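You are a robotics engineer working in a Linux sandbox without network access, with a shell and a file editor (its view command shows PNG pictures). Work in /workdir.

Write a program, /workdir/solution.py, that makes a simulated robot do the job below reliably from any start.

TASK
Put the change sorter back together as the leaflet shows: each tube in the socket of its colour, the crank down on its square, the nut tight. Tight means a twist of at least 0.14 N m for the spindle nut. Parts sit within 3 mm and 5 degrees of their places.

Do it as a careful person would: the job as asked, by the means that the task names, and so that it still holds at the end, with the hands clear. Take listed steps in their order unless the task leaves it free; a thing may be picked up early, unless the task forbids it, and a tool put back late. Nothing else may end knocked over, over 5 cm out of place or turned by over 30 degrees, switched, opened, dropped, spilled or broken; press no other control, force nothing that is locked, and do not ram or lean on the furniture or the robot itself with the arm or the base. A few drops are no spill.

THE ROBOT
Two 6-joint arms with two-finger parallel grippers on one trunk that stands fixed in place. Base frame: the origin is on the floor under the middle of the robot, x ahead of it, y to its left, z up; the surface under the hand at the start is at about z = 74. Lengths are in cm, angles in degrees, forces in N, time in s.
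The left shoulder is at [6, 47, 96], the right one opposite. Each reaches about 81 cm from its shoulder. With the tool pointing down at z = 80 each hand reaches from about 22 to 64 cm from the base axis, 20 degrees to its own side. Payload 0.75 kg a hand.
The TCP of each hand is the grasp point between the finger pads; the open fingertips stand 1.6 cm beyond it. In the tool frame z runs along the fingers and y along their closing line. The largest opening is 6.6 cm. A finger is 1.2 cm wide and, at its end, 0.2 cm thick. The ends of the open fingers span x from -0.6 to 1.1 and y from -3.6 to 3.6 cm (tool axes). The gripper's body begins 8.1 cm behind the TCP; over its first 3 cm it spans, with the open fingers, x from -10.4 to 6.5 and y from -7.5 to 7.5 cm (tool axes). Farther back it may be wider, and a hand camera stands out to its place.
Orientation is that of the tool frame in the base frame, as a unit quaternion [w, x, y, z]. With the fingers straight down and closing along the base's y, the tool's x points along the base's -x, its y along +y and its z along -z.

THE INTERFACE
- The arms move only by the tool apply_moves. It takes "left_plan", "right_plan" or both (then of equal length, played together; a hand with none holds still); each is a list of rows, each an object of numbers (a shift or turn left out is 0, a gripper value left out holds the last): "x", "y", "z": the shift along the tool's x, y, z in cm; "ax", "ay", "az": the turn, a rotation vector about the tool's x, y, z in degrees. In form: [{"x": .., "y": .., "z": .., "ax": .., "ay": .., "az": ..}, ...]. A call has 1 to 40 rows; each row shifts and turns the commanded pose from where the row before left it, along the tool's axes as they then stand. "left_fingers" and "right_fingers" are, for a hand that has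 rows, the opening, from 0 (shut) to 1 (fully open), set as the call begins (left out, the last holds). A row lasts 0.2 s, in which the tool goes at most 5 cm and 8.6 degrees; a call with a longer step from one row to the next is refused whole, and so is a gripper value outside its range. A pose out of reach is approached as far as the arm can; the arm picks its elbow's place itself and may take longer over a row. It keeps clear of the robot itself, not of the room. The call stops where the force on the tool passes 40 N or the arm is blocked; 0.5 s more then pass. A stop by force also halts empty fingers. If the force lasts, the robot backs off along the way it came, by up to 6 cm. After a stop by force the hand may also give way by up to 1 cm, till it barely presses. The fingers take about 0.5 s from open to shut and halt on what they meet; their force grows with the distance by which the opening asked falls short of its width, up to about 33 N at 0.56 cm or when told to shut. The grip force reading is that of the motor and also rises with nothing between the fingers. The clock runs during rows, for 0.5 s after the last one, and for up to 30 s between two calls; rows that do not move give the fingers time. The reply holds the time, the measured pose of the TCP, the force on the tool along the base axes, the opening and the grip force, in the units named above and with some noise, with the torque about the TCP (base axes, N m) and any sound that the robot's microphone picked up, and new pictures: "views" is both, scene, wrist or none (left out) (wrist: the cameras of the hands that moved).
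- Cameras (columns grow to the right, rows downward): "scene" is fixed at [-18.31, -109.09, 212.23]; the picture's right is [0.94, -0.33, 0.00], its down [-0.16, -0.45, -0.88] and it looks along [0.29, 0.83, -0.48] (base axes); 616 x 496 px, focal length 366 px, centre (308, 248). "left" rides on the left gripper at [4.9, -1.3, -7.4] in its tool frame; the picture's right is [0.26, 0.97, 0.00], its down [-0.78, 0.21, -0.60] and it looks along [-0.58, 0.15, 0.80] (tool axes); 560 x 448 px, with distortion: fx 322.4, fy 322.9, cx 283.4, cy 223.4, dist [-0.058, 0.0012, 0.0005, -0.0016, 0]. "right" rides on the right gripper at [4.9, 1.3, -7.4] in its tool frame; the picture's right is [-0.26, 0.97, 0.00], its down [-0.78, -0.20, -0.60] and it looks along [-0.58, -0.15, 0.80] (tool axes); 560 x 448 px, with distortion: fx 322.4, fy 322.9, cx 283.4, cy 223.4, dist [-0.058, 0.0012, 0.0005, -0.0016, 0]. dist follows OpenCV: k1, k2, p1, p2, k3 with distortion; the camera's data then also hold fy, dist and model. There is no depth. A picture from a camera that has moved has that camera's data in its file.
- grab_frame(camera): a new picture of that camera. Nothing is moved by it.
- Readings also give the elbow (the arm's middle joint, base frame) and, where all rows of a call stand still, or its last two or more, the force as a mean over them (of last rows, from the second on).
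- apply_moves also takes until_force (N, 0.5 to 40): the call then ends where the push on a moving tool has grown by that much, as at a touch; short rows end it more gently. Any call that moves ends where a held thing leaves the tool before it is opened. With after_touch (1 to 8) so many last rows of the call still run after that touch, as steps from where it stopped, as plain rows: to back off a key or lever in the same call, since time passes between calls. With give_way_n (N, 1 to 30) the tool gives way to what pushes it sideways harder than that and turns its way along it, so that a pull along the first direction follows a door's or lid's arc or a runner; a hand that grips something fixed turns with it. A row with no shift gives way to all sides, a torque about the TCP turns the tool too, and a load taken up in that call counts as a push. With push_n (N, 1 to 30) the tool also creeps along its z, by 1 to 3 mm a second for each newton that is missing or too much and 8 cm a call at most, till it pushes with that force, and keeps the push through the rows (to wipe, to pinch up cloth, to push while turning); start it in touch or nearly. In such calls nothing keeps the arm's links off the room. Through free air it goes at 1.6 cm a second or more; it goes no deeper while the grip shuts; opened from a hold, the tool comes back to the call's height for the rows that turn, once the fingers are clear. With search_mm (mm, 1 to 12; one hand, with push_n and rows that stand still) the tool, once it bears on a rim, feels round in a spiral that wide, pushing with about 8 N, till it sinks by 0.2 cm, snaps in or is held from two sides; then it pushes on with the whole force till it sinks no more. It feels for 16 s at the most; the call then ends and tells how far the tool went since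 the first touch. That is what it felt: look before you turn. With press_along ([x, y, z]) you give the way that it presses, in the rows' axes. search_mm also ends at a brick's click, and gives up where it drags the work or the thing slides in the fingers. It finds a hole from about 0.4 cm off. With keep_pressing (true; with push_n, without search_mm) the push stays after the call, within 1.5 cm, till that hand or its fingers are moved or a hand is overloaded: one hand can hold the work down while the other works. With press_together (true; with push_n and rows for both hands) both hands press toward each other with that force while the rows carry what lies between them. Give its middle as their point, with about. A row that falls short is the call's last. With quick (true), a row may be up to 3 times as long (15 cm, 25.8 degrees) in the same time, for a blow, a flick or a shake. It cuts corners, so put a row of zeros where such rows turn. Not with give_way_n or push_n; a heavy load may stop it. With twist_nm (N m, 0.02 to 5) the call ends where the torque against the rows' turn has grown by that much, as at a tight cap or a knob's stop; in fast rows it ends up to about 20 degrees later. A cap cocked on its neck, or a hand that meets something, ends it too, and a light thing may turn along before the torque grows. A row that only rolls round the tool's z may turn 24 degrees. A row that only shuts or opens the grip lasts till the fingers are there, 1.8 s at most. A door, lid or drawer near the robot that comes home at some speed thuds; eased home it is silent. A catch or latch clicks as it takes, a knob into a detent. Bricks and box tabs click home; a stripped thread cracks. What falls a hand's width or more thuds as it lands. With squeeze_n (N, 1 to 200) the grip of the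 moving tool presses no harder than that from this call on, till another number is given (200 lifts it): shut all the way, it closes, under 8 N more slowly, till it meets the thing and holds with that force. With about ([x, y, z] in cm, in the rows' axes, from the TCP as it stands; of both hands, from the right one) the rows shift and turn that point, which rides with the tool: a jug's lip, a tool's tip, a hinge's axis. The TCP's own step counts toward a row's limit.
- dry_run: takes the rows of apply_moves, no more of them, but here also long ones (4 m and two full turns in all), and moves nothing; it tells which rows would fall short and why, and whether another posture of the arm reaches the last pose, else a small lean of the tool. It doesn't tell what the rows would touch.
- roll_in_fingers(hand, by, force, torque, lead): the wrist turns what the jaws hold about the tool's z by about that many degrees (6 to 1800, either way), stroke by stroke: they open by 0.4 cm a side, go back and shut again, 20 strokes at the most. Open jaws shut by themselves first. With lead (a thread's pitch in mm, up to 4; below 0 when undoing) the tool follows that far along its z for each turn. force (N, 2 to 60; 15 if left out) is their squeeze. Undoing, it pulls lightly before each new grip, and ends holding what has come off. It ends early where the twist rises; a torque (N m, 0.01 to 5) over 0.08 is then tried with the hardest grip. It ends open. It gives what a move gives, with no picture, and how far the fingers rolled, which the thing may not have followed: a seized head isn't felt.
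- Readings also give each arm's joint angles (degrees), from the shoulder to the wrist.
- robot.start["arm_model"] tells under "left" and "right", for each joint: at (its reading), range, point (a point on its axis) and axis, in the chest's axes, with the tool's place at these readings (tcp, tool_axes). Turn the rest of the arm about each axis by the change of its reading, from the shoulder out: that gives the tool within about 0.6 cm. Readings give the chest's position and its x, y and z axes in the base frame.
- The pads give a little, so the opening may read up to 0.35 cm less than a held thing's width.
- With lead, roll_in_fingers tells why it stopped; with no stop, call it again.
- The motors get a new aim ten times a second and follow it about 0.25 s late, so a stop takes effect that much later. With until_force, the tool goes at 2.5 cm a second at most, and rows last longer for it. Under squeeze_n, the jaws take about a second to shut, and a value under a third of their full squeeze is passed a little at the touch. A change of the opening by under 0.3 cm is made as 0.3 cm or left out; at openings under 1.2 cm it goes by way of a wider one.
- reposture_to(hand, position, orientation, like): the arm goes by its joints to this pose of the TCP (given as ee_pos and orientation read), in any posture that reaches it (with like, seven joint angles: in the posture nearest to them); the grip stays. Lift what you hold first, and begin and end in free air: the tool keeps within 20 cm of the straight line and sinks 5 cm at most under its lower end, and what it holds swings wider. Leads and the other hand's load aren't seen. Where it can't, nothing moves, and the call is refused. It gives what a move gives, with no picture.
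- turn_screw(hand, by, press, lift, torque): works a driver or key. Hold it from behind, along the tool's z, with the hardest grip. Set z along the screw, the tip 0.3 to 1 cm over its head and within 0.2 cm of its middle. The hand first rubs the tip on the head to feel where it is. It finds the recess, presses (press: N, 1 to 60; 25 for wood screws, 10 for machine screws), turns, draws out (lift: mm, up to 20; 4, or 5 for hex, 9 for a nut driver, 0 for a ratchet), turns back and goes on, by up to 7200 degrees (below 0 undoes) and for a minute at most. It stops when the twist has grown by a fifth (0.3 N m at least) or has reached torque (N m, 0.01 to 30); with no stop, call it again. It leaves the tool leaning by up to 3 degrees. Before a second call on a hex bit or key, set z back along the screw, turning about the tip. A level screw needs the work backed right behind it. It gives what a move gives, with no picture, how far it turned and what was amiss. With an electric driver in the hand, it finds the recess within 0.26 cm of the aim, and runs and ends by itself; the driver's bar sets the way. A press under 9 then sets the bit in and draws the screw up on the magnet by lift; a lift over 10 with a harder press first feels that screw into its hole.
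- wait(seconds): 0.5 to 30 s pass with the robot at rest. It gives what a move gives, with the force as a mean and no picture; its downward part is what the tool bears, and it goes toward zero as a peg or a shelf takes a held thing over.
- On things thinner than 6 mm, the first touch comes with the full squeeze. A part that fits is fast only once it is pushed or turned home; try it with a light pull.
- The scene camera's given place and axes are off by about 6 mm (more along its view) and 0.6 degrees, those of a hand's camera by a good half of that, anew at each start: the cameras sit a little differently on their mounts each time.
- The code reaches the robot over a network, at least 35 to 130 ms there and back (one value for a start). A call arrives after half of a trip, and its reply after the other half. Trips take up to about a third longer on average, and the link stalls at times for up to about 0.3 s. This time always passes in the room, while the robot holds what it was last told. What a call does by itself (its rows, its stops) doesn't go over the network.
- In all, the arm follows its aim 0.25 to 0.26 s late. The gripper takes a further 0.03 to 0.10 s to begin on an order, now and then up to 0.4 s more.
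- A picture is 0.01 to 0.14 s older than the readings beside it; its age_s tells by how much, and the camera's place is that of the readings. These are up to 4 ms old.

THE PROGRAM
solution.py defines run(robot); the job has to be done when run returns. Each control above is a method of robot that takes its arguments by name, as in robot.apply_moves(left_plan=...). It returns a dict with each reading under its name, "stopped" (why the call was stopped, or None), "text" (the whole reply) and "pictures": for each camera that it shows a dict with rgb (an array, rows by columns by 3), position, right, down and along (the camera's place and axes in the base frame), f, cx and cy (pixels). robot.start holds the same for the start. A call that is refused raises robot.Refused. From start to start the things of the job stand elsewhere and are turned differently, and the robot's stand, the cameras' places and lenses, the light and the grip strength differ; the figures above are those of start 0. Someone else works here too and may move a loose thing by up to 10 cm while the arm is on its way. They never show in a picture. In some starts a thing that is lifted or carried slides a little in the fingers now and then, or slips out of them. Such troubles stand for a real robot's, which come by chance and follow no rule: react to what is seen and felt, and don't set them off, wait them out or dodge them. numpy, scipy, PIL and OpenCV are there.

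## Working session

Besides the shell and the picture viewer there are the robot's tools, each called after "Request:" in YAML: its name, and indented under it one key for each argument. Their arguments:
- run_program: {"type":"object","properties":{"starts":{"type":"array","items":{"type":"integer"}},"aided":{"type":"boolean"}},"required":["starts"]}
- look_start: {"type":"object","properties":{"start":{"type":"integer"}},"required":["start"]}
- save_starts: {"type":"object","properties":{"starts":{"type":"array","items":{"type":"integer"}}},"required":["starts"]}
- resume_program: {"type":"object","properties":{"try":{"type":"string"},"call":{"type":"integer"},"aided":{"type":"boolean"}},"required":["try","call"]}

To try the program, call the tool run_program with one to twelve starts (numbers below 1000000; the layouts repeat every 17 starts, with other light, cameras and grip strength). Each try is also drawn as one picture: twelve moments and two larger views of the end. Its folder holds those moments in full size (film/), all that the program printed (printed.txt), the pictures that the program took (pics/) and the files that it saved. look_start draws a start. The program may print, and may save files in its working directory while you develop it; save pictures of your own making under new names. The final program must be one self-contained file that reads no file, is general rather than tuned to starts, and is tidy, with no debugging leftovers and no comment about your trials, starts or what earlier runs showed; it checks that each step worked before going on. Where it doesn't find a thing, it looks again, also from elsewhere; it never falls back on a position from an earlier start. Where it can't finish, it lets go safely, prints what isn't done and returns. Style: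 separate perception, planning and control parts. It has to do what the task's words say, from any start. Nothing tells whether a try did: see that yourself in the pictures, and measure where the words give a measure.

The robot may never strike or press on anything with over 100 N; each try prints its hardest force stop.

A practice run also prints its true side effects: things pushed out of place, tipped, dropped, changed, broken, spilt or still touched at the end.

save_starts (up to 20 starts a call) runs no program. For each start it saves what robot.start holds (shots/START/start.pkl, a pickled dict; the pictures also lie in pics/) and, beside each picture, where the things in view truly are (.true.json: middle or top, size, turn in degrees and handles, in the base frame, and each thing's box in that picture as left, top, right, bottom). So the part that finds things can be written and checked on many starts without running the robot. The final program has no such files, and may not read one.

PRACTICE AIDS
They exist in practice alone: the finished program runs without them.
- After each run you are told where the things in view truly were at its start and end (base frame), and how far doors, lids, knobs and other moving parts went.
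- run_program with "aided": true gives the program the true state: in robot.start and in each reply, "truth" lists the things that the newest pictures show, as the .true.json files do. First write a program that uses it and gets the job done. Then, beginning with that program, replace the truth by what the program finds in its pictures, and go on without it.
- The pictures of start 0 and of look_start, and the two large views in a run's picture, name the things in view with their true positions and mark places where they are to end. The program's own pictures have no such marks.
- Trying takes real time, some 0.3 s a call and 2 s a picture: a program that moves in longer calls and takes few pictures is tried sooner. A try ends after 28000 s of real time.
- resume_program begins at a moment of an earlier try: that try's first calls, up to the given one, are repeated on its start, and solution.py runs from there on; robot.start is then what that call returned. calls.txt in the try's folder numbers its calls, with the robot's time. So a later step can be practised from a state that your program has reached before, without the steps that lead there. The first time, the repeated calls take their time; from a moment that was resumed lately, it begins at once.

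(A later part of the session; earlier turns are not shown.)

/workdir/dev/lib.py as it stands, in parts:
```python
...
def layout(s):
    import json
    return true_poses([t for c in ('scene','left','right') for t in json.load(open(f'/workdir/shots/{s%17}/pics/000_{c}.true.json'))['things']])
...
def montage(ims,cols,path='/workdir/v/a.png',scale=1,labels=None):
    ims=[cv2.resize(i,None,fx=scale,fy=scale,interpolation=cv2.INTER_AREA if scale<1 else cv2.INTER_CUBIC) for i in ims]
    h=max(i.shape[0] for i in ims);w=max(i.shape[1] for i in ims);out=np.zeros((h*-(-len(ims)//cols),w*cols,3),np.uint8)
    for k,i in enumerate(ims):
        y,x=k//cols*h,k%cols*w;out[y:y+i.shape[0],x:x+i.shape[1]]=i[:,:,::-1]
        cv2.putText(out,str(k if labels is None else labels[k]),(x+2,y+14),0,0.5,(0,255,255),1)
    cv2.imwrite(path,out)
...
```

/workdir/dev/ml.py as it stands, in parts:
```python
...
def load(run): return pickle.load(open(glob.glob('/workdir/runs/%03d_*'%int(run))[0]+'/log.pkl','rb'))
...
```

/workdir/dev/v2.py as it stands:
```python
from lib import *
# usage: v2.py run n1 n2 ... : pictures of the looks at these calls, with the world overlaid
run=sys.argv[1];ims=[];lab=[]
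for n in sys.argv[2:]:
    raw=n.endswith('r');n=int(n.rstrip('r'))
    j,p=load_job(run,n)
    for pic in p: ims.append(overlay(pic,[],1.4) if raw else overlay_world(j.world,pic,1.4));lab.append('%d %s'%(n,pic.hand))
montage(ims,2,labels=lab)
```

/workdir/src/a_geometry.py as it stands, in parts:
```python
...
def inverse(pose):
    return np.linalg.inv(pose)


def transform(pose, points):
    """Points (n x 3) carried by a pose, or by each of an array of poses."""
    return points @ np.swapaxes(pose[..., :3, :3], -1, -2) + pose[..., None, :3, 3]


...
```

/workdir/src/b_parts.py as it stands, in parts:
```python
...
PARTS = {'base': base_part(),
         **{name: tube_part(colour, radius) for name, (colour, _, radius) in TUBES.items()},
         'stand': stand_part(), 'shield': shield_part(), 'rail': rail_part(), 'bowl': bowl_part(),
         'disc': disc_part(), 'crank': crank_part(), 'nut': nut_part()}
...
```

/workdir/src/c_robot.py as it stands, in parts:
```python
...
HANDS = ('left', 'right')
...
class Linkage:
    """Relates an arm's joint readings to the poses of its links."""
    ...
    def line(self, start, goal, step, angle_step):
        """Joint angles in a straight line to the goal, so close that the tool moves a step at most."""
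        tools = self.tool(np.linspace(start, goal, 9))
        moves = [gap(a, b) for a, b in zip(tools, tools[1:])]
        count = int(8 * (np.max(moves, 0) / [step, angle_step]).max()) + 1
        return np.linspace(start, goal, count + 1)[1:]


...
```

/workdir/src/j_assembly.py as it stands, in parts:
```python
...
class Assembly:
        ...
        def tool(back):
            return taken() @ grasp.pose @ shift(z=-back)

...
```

```bash
cd /workdir/dev; python3 v2.py 037_start318 238 240 242 246 248 250; cat ../runs/037_start318/printed.txt | tail; sed -n 240,250p ../runs/037_start318/calls.txt
```

```text
Stopped: not found: disc.
240 548.2 s apply_moves
241 549.7 s apply_moves
242 550.5 s apply_moves
243 552.9 s apply_moves
244 554.3 s apply_moves
245 556.7 s apply_moves
246 557.5 s apply_moves
247 561.6 s apply_moves
248 562.4 s apply_moves
249 571.5 s apply_moves
250 572.3 s apply_moves
```

View /workdir/v/a.png

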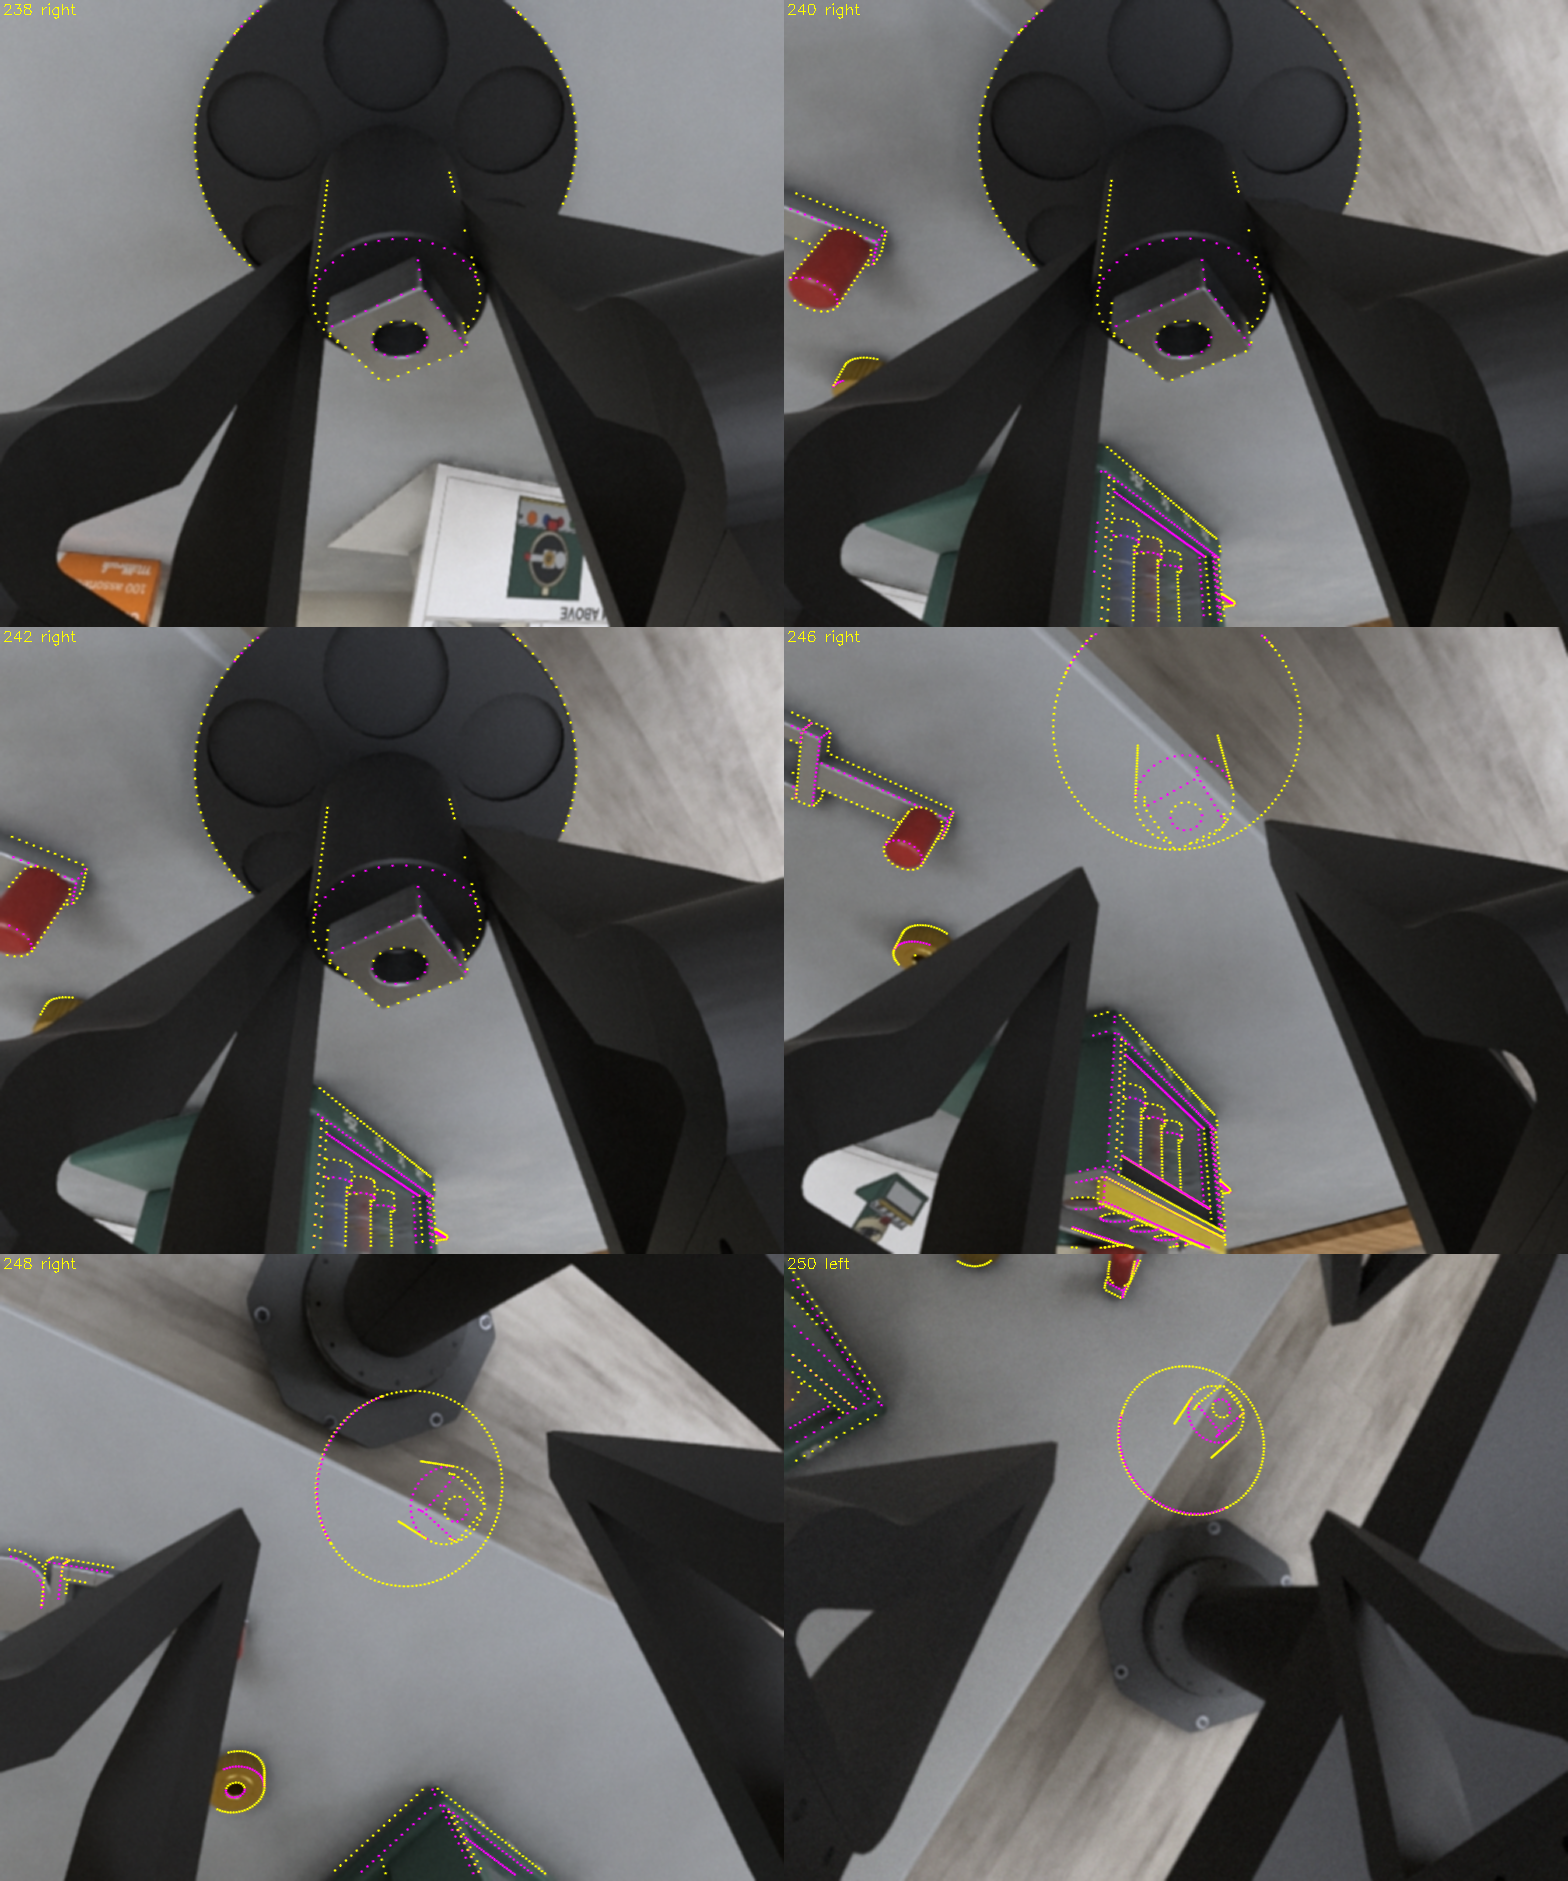

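```bash
cd /workdir/dev; cat > edges.py <<'EOF'
from lib import *
import json
ims=[]
for s in range(17):
    st=pickle.load(open(f'/workdir/shots/{s}/start.pkl','rb'));p=st['pictures']['scene']
    xs=np.arange(95,10,-0.25);ys=np.arange(75,-75,-0.25)
    X,Y=np.meshgrid(xs,ys,indexing='ij');P=np.stack([X,Y,0*X+74],-1)-p['position']
    u=P@np.array(p['right'])/(P@np.array(p['along']))*p['f']+p['cx'];v=P@np.array(p['down'])/(P@np.array(p['along']))*p['f']+p['cy']
    im=cv2.remap(p['rgb'],u.astype('f4'),v.astype('f4'),cv2.INTER_CUBIC)
    L=layout(s);pts=np.vstack([transform(T,PARTS[n].shape.samples[PARTS[n].shape.samples[:,2]<1])[:,:2] for n,T in L.items()]).astype('f4')
    h=cv2.convexHull(pts)[:,0];q=np.c_[(75-h[:,1])*4,(95-h[:,0])*4].astype(np.int32)
    cv2.polylines(im,[q],True,(255,0,0),1);cv2.line(im,(0,(95-27)*4),(600,(95-27)*4),(0,255,0),1)
    ims.append(im)
montage(ims,3,scale=0.85)
EOF
python3 edges.py
```

```text
Traceback (most recent call last):
  File "/workdir/dev/edges.py", line 10, in <module>
    L=layout(s);pts=np.vstack([transform(T,PARTS[n].shape.samples[PARTS[n].shape.samples[:,2]<1])[:,:2] for n,T in L.items()]).astype('f4')
                                           ~~~~~^^^
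KeyError: 'leaflet'
```

View /workdir/v/a.png

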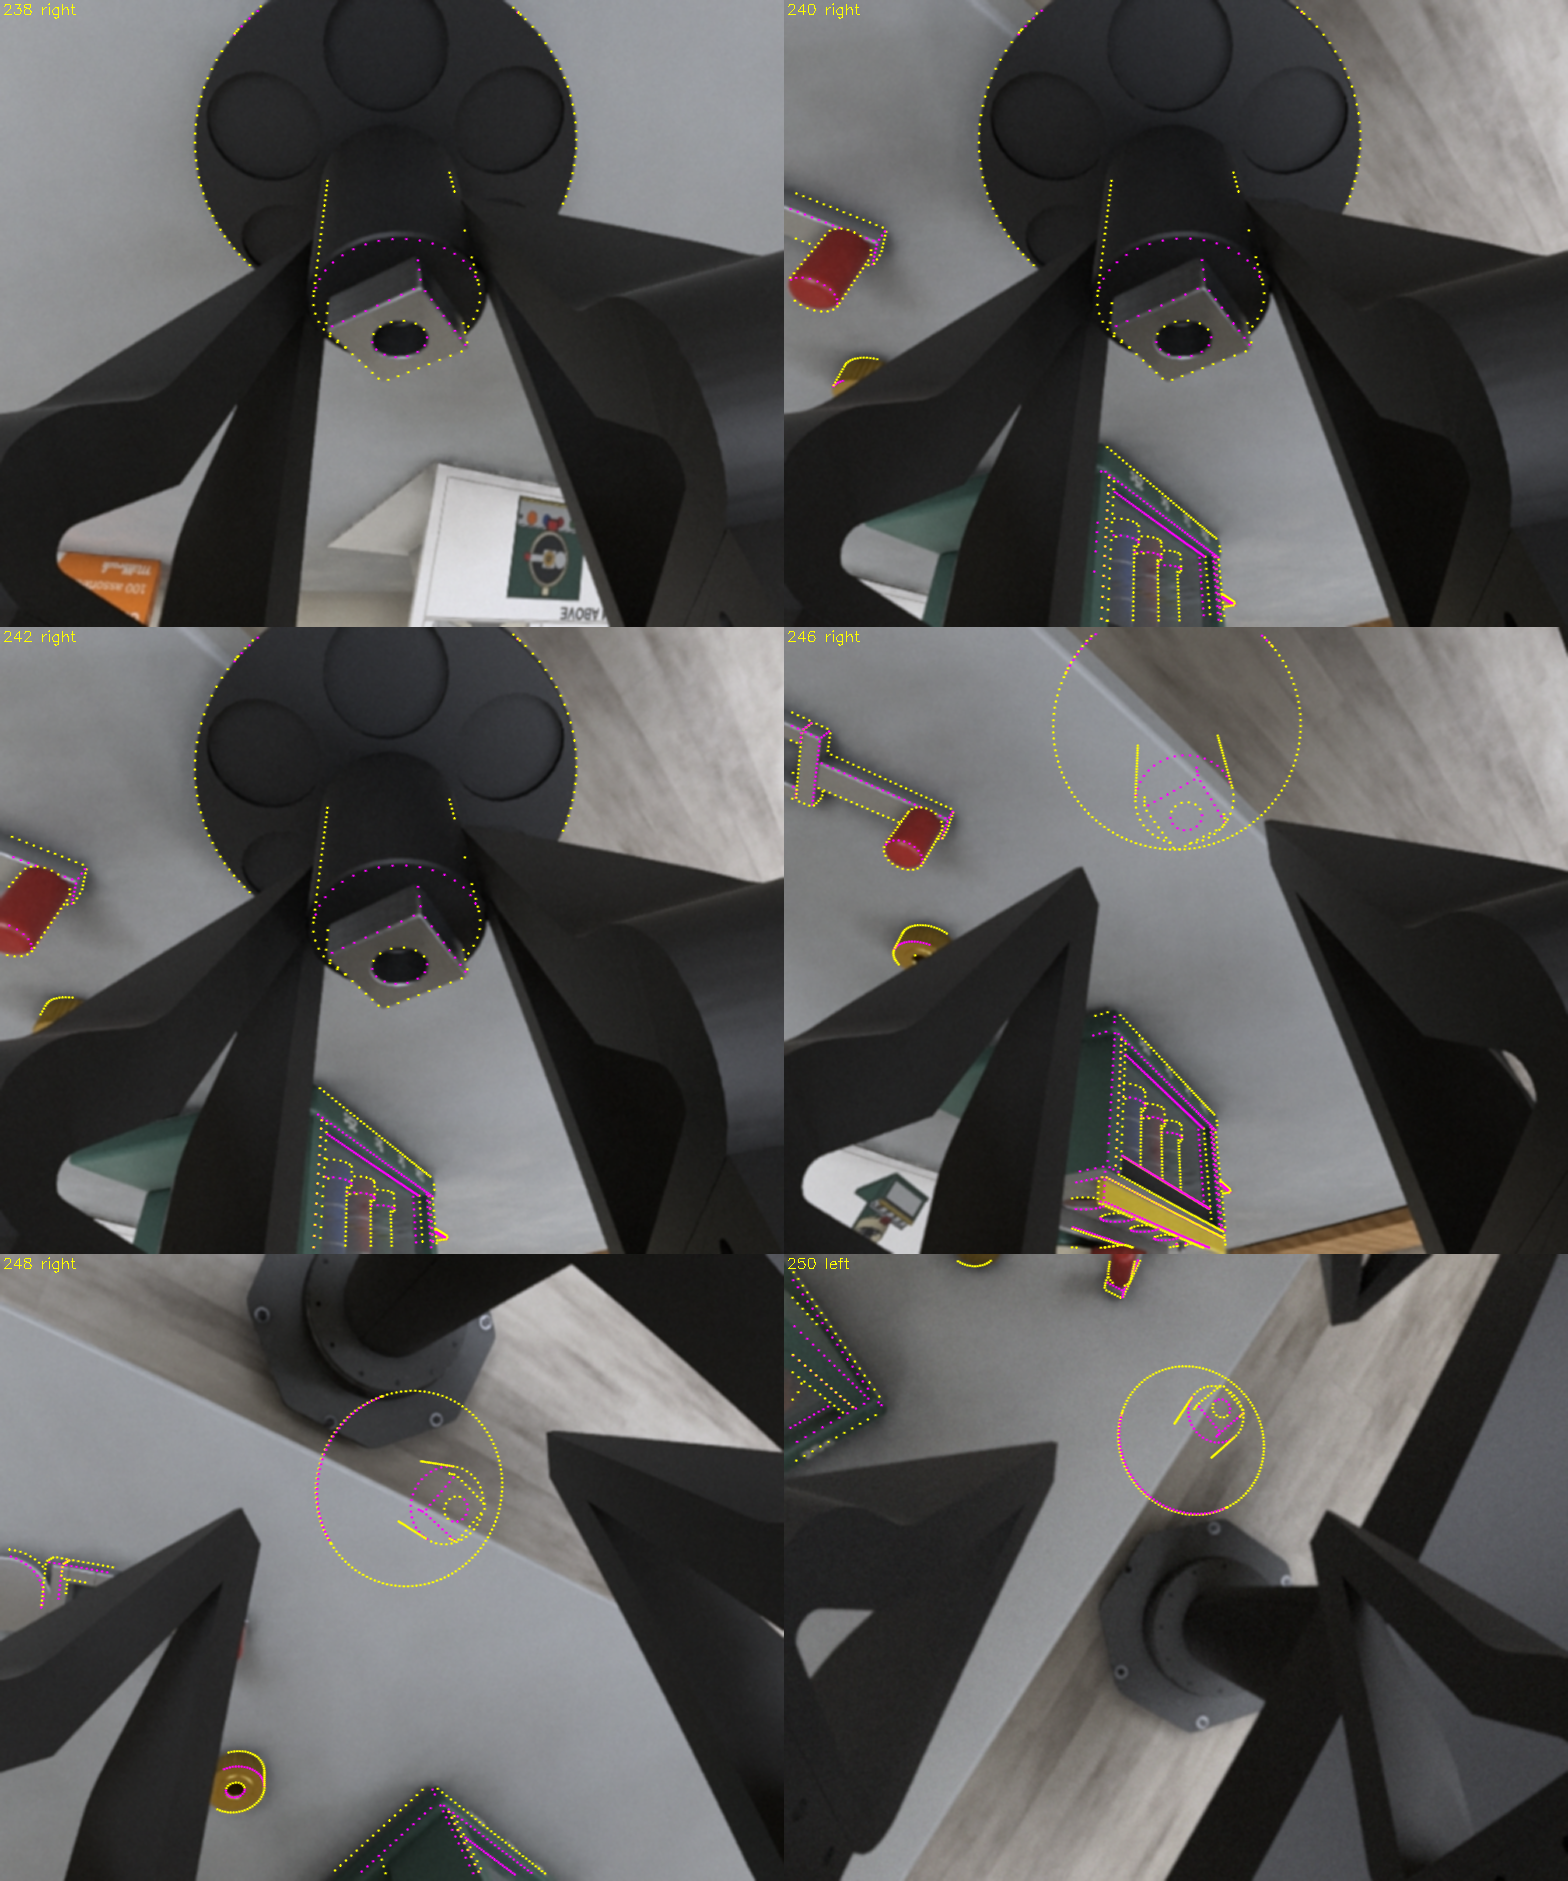

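```bash
cd /workdir/dev; sed -i 's/for n,T in L.items()\])/for n,T in L.items() if n in PARTS])/' edges.py; python3 edges.py
```

```text
(no output)
```

View /workdir/v/a.png

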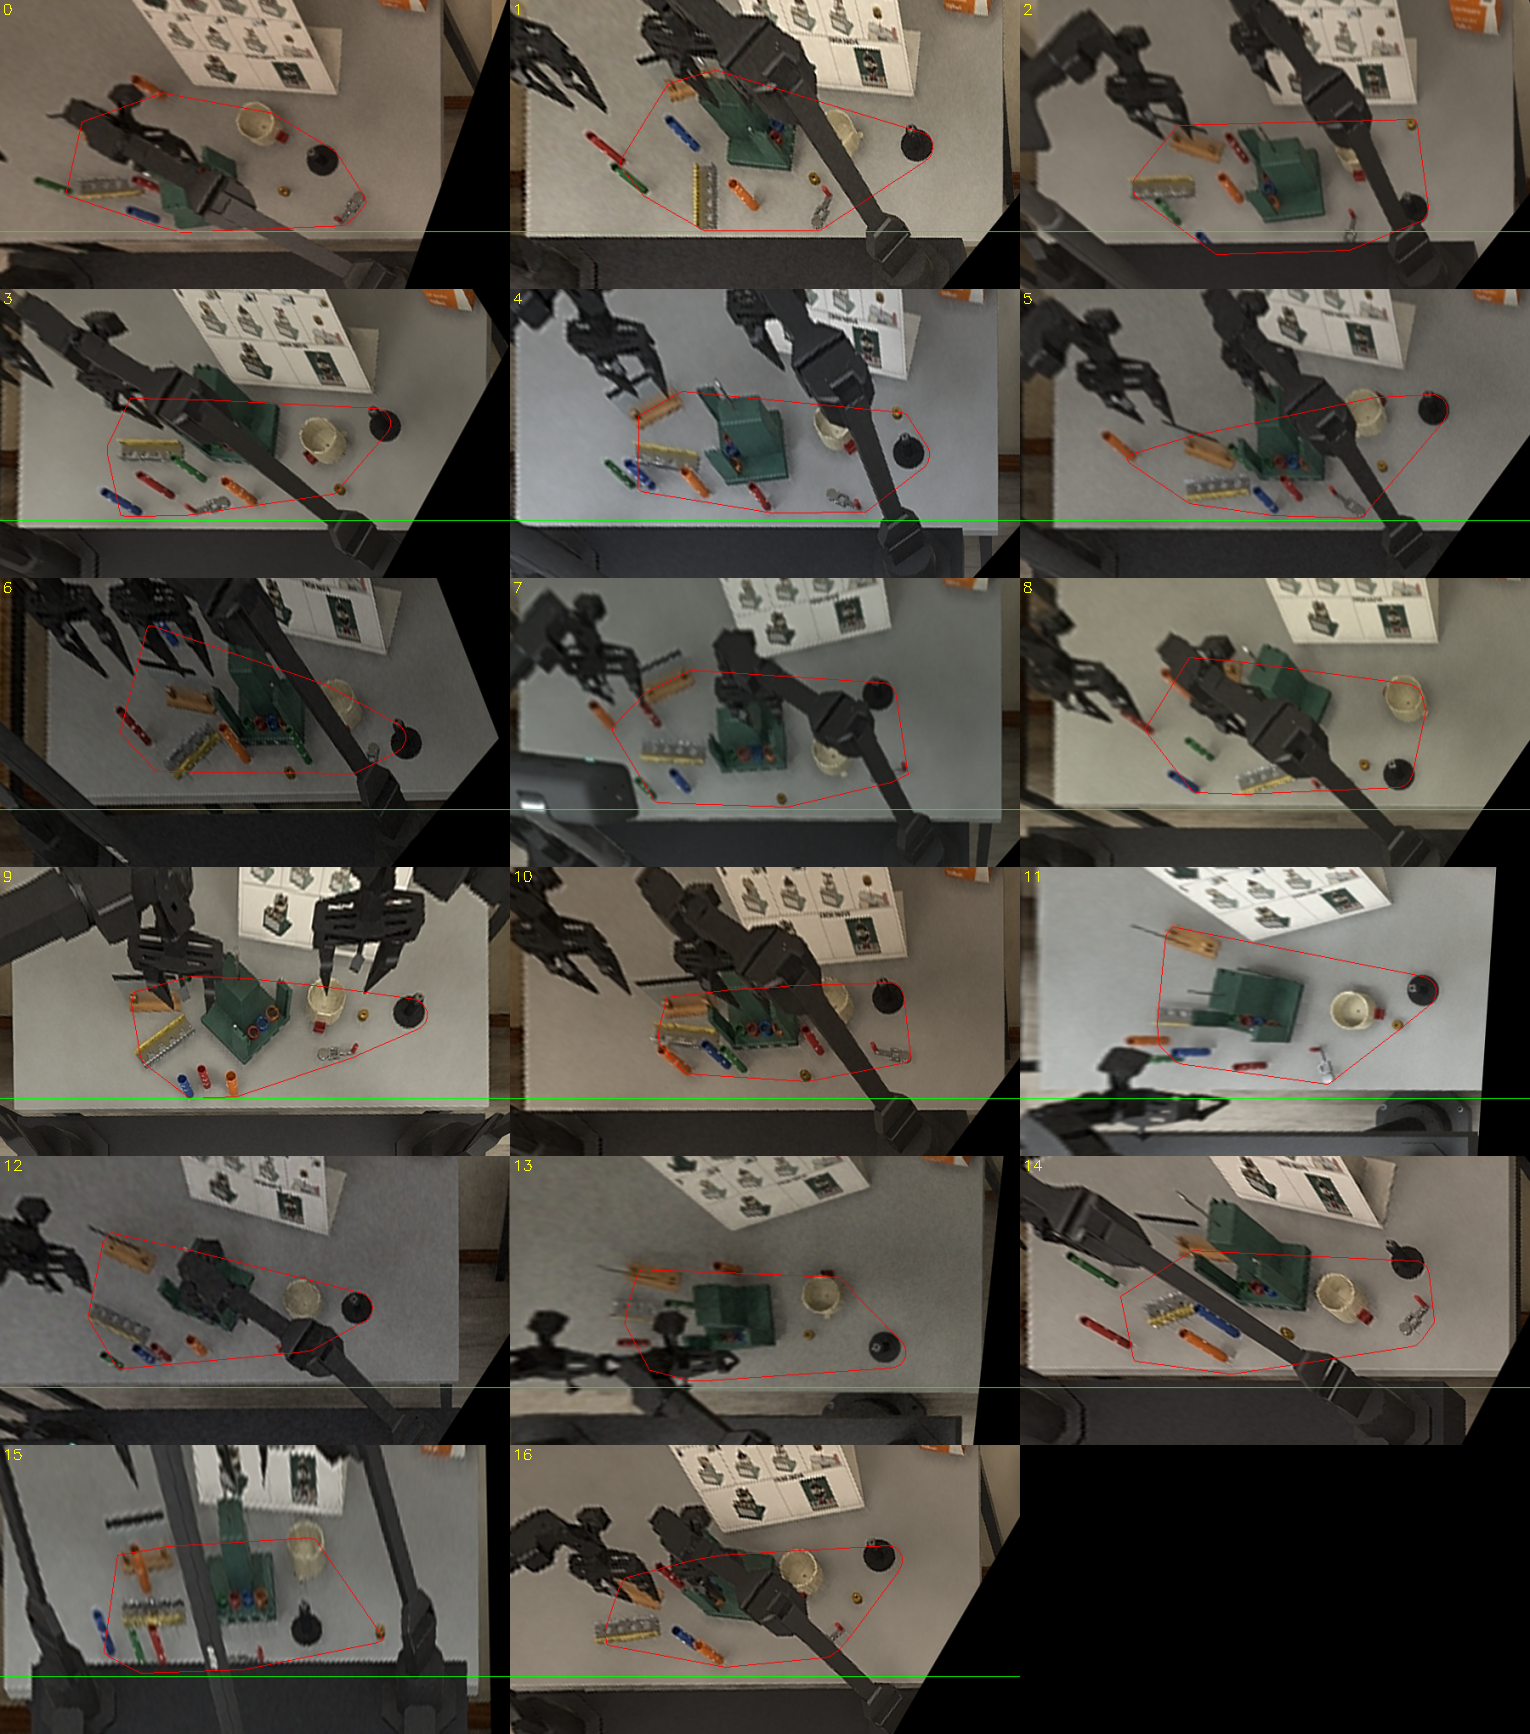

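```bash
cd /workdir/dev; cat > cal.py <<'EOF'
from lib import *
def notes(d):
    out=[]
    with open(d+'/rec.pkl','rb') as f:
        while True:
            try: x=pickle.load(f)
            except Exception: break
            if x[0]=='note' and x[1]=='look': out.append(x[2])
    return out
def cam(S,E,h):
    l=Linkage(h);l.errors=E['errors'][h].copy();l.errors[2]=0
    return inverse(E['world']['poses']['table'])@l.tool(S['world']['joints'][h])@E['world']['poses'][h+' camera']
if __name__=='__main__':
  for d in sorted(glob.glob('/workdir/runs/03[1257]_*')):
    if not os.path.exists(d+'/rec.pkl'): continue
    N=notes(d)
    if len(N)<30: continue
    F=N[-1]['state'];line=[]
    pickle.dump(F,open(d+'/final_state.pkl','wb'))
    for h in HANDS:
        l=[]
        for L in N[:12]:
            S=L['state']
            if np.abs(S['errors'][h][0]).max()>0.01 and (not l or np.abs(S['errors'][h][0]-prev).max()>0.02):
                a,b=cam(S,S,h),cam(S,F,h);l.append('%5.1f'%(a[2,3]-b[2,3]))
            prev=S['errors'][h][0]
        line.append(' '.join(l[:6]).ljust(36))
    print(d[-12:],' | '.join(line),F['errors']['left'][0],F['errors']['right'][0],flush=True)
EOF
python3 cal.py
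```

```text
/031_start51  -0.0   0.0   0.0   0.1   0.1   0.2  |   0.6   0.5   0.3   0.3              [-0.2  -0.03  0.03  0.5   0.45 -0.18] [ 0.56  0.02 -0.27 -1.55  0.95 -0.45]
/031_start55   0.0   0.0   0.0  -0.0  -0.0   0.0  |   0.1  -0.0  -0.0  -0.0   0.1   0.2  [-0.86  0.39 -0.44 -0.06  0.11  0.16] [ 0.25  0.42  0.2  -3.83  3.97  1.24]
/031_start57   0.3   0.3   0.3   0.4   0.4   0.4  |   0.3   0.3   0.4   0.4   0.3   0.3  [ 1.27 -0.32  0.32 -3.82 -0.59  0.89] [-0.19 -0.53  0.56  0.09 -1.1   1.06]
/031_start60   0.4   0.2   0.1   0.1   0.1   0.2  |   0.2   0.2   0.2   0.2   0.2   0.0  [-1.78 -0.11  0.18  3.65 -1.15  3.16] [ 0.06 -0.01  0.2  -1.11  1.38 -0.53]
/031_start62   0.1   0.0  -0.0   0.0   0.1   0.1  |   0.1   0.2   0.3   0.4   0.2   0.2  [-1.66  0.8  -0.54  3.72 -0.81  0.87] [ 0.3  -0.03  0.75 -1.87 -0.52  5.62]
/031_start63   0.1   0.1   0.1   0.2   0.2   0.1  |   0.3   0.2   0.3   0.3              [ 0.51 -0.37  0.61 -0.69 -0.64  3.04] [-0.12 -0.74  0.19  0.69 -0.77  1.78]
/031_start64   0.2   0.1   0.1   0.1   0.2   0.1  |   0.1  -0.0  -0.1  -0.1   0.0   0.0  [ 0.73 -0.15  0.44  0.07  0.32 -0.46] [ 1.86  0.51 -0.21 -3.19 -2.05 -1.68]
/032_start48   0.1   0.2   0.2   0.6   0.6   0.6  |   0.2   0.1   0.2   0.1   0.2   0.2  [ 2.32 -0.24  0.32 -4.31  3.48 -1.4 ] [ 0.69 -0.22  0.09 -0.08 -0.41  0.53]
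/032_start49   0.2   0.1   0.1   0.1   0.1   0.1  |   0.2   0.1   0.2   0.2   0.2   0.2  [ 0.02  0.65 -0.45  1.87  1.6  -0.69] [ 0.89 -0.11  0.27 -0.53 -0.38  1.49]
/032_start50   0.1   0.1   0.1   0.1   0.2   0.2  |   0.2   0.3   0.3   0.3   0.1   0.1  [ 0.51 -0.53  0.24 -0.91  0.62 -1.04] [-0.59 -0.93  1.1   1.91 -0.51 -4.35]
/032_start52   0.2   0.2   0.3   0.3   0.3   0.3  |   0.2   0.2   0.0   0.0   0.2   0.1  [-1.05 -0.2   0.57  1.83 -3.11  6.04] [-2.23 -0.44  0.52  4.82 -0.01  3.29]
/035_start54   0.1   0.1   0.1   0.1   0.2   0.2  |   0.1  -0.0   0.0   0.0   0.0   0.0  [-1.11  0.04  0.17  3.9  -0.11 -1.81] [-0.54  0.15 -0.    2.02 -0.26  2.53]
/035_start56   0.2   0.1   0.1   0.1  -0.0  -0.0  |   0.1   0.0   0.1   0.1   0.1   0.1  [ 0.34  0.52 -0.58  1.07  1.42 -3.53] [ 0.87  0.07 -0.05 -0.69 -2.36  5.39]
/035_start58   0.2   0.1   0.1   0.1   0.2   0.2  |   0.0   0.1   0.1   0.1   0.1   0.1  [-0.11 -0.31  0.31  0.23 -0.17 -0.36] [ 0.13 -0.22  0.28 -0.41  0.03  0.48]
/035_start59   0.2   0.2   0.2   0.4   0.3   0.4  |   0.2   0.2   0.2   0.2   0.1   0.1  [ 0.03  0.   -0.24 -0.91 -0.64 -2.29] [-0.14 -0.33 -0.02 -0.51  0.57  0.66]
/035_start61   0.1   0.1   0.1   0.2   0.3   0.3  |   0.0   0.1   0.1   0.1   0.1   0.1  [-0.31  0.12 -0.48  1.46  1.36 -1.67] [ 0.44 -0.36  0.25 -0.79  0.59  1.8 ]
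/035_start66   0.1   0.1   0.1   0.1   0.0   0.0  |  -0.1  -0.1  -0.0  -0.0  -0.0   0.0  [-0.14  0.46 -0.5   1.77  1.77 -0.75] [ 0.87  0.17 -0.12 -1.12 -0.52  1.6 ]
/035_start68   0.1   0.1   0.1   0.1   0.0   0.1  |   0.2  -0.1  -0.1  -0.1   0.1   0.1  [-0.27  0.23 -0.32  0.57  0.4  -0.13] [ 0.5   0.2  -0.3  -1.73  0.9  -0.53]
/035_start70   0.2   0.1   0.0   0.0   0.1   0.1  |   0.2   0.2   0.2   0.2   0.3   0.2  [ 0.14 -0.51  0.69 -1.92  0.89  0.68] [-0.93 -0.18  0.05  0.56  3.72 -3.67]
/035_start72   0.1   0.0  -0.0  -0.0   0.1   0.1  |  -0.5   0.0   0.0   0.1   0.2   0.1  [-0.94 -0.12  0.05 -0.14  0.1   0.13] [ 0.41  0.2  -0.13 -3.79  3.74  1.32]
/035_start74   0.5   0.5   0.3   0.9   0.8   0.8  |   0.3   0.5   0.7   0.6   0.5   0.3  [ 1.19 -0.41  0.17 -3.74 -0.61  0.97] [-0.25 -0.48  0.65  0.19 -1.05  0.95]
/035_start80   0.1   0.1   0.1   0.1   0.2   0.2  |   0.4   0.1   0.1   0.1   0.2   0.2  [ 0.42 -0.18  0.49 -0.66 -0.74  2.9 ] [-0.14 -0.4   0.18  0.71 -0.78  1.73]
/035_start81   0.1   0.1   0.1   0.0   0.2   0.1  |   0.1   0.1   0.1   0.1   0.0   0.1  [ 0.76 -0.2   0.65  0.07  0.32 -0.48] [ 1.87  0.35 -0.35 -3.21 -2.09 -1.69]
037_start307   0.3   0.3   0.2   0.3   0.3   0.3  |   0.1   0.1  -0.0   0.0   0.3   0.1  [-1.06 -0.3   0.24  1.91 -3.16  6.07] [-2.31 -0.44  0.4   4.89  0.05  3.18]
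037_start311   0.2   0.1   0.1   0.1   0.2   0.2  |   0.3   0.3   0.4   0.4   0.2   0.3  [ 0.3   0.02 -0.12  0.99  1.42 -3.49] [ 0.83 -0.3   0.56 -0.73 -2.37  5.46]
037_start312   0.4   0.4   0.5   0.7   0.7   0.7  |   0.4   0.4   0.5   0.5   0.4   0.2  [ 1.23 -0.35  0.64 -3.65 -0.56  0.9 ] [-0.21 -0.61  0.79  0.06 -1.11  1.03]
037_start313   0.9   1.0   0.9   0.8   0.6   0.6  |  -0.0  -0.2  -0.1   0.1  -0.0  -0.0  [ 2.62 -2.38 -0.47  0.87 -0.04 -1.19] [-4.78  0.4  -0.1  -0.41 -0.12  0.36]
037_start314   0.0   0.2   0.1   0.5   0.5   0.5  |   0.1   0.0  -0.0   0.0   0.1   0.1  [-0.01  0.29 -0.45 -0.87 -0.62 -2.3 ] [-0.11 -0.19 -0.02 -0.54  0.55  0.71]
037_start315  -0.0   0.1  -0.0   0.0  -0.1  -0.1  |  -0.0   0.0   0.1   0.1   0.0   0.0  [-1.8   0.16  0.16  3.59 -1.09  3.2 ] [ 0.03 -0.07  0.2  -1.11  1.35 -0.52]
037_start316   0.1   0.1   0.1   0.1   0.1   0.1  |   0.2   0.1   0.1   0.1   0.1   0.1  [-0.3   0.16 -0.47  1.47  1.28 -1.69] [ 0.47 -0.14  0.07 -0.71  0.53  1.81]
037_start317   0.0   0.1   0.1   0.1  -0.2  -0.2  |   0.3   0.2   0.2   0.2   0.2   0.2  [-1.66  0.97 -1.03  3.79 -0.74  0.89] [ 0.26  0.14  0.55 -1.9  -0.65  5.52]
037_start318   0.1   0.1   0.1   0.0   0.3   0.3  |   0.2   0.1   0.1   0.1   0.2   0.2  [ 0.55 -0.45  0.62 -0.67 -0.77  3.01] [-0.22  0.06  0.16  0.68 -0.87  1.59]
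037_start319   0.1   0.1   0.1   0.1   0.2   0.1  |   0.2   0.1   0.2   0.1   0.1   0.1  [ 0.68 -0.1   0.49 -0.01  0.34 -0.49] [ 1.89  0.1  -0.2  -3.07 -2.21 -1.73]
037_start320   0.1   0.2   0.4   0.6   0.6   0.6  |   0.2   0.3   0.4   0.3   0.3   0.2  [ 2.26 -0.56  0.8  -4.19  3.39 -1.48] [ 0.72 -0.35 -0.02 -0.03 -0.41  0.48]
037_start321  -0.0   0.0   0.1   0.1   0.0  -0.0  |  -0.1  -0.0  -0.0  -0.0   0.0   0.0  [-0.1   0.16 -0.09  1.85  1.66 -0.77] [ 0.88  0.29  0.01 -1.07 -0.54  1.54]
```

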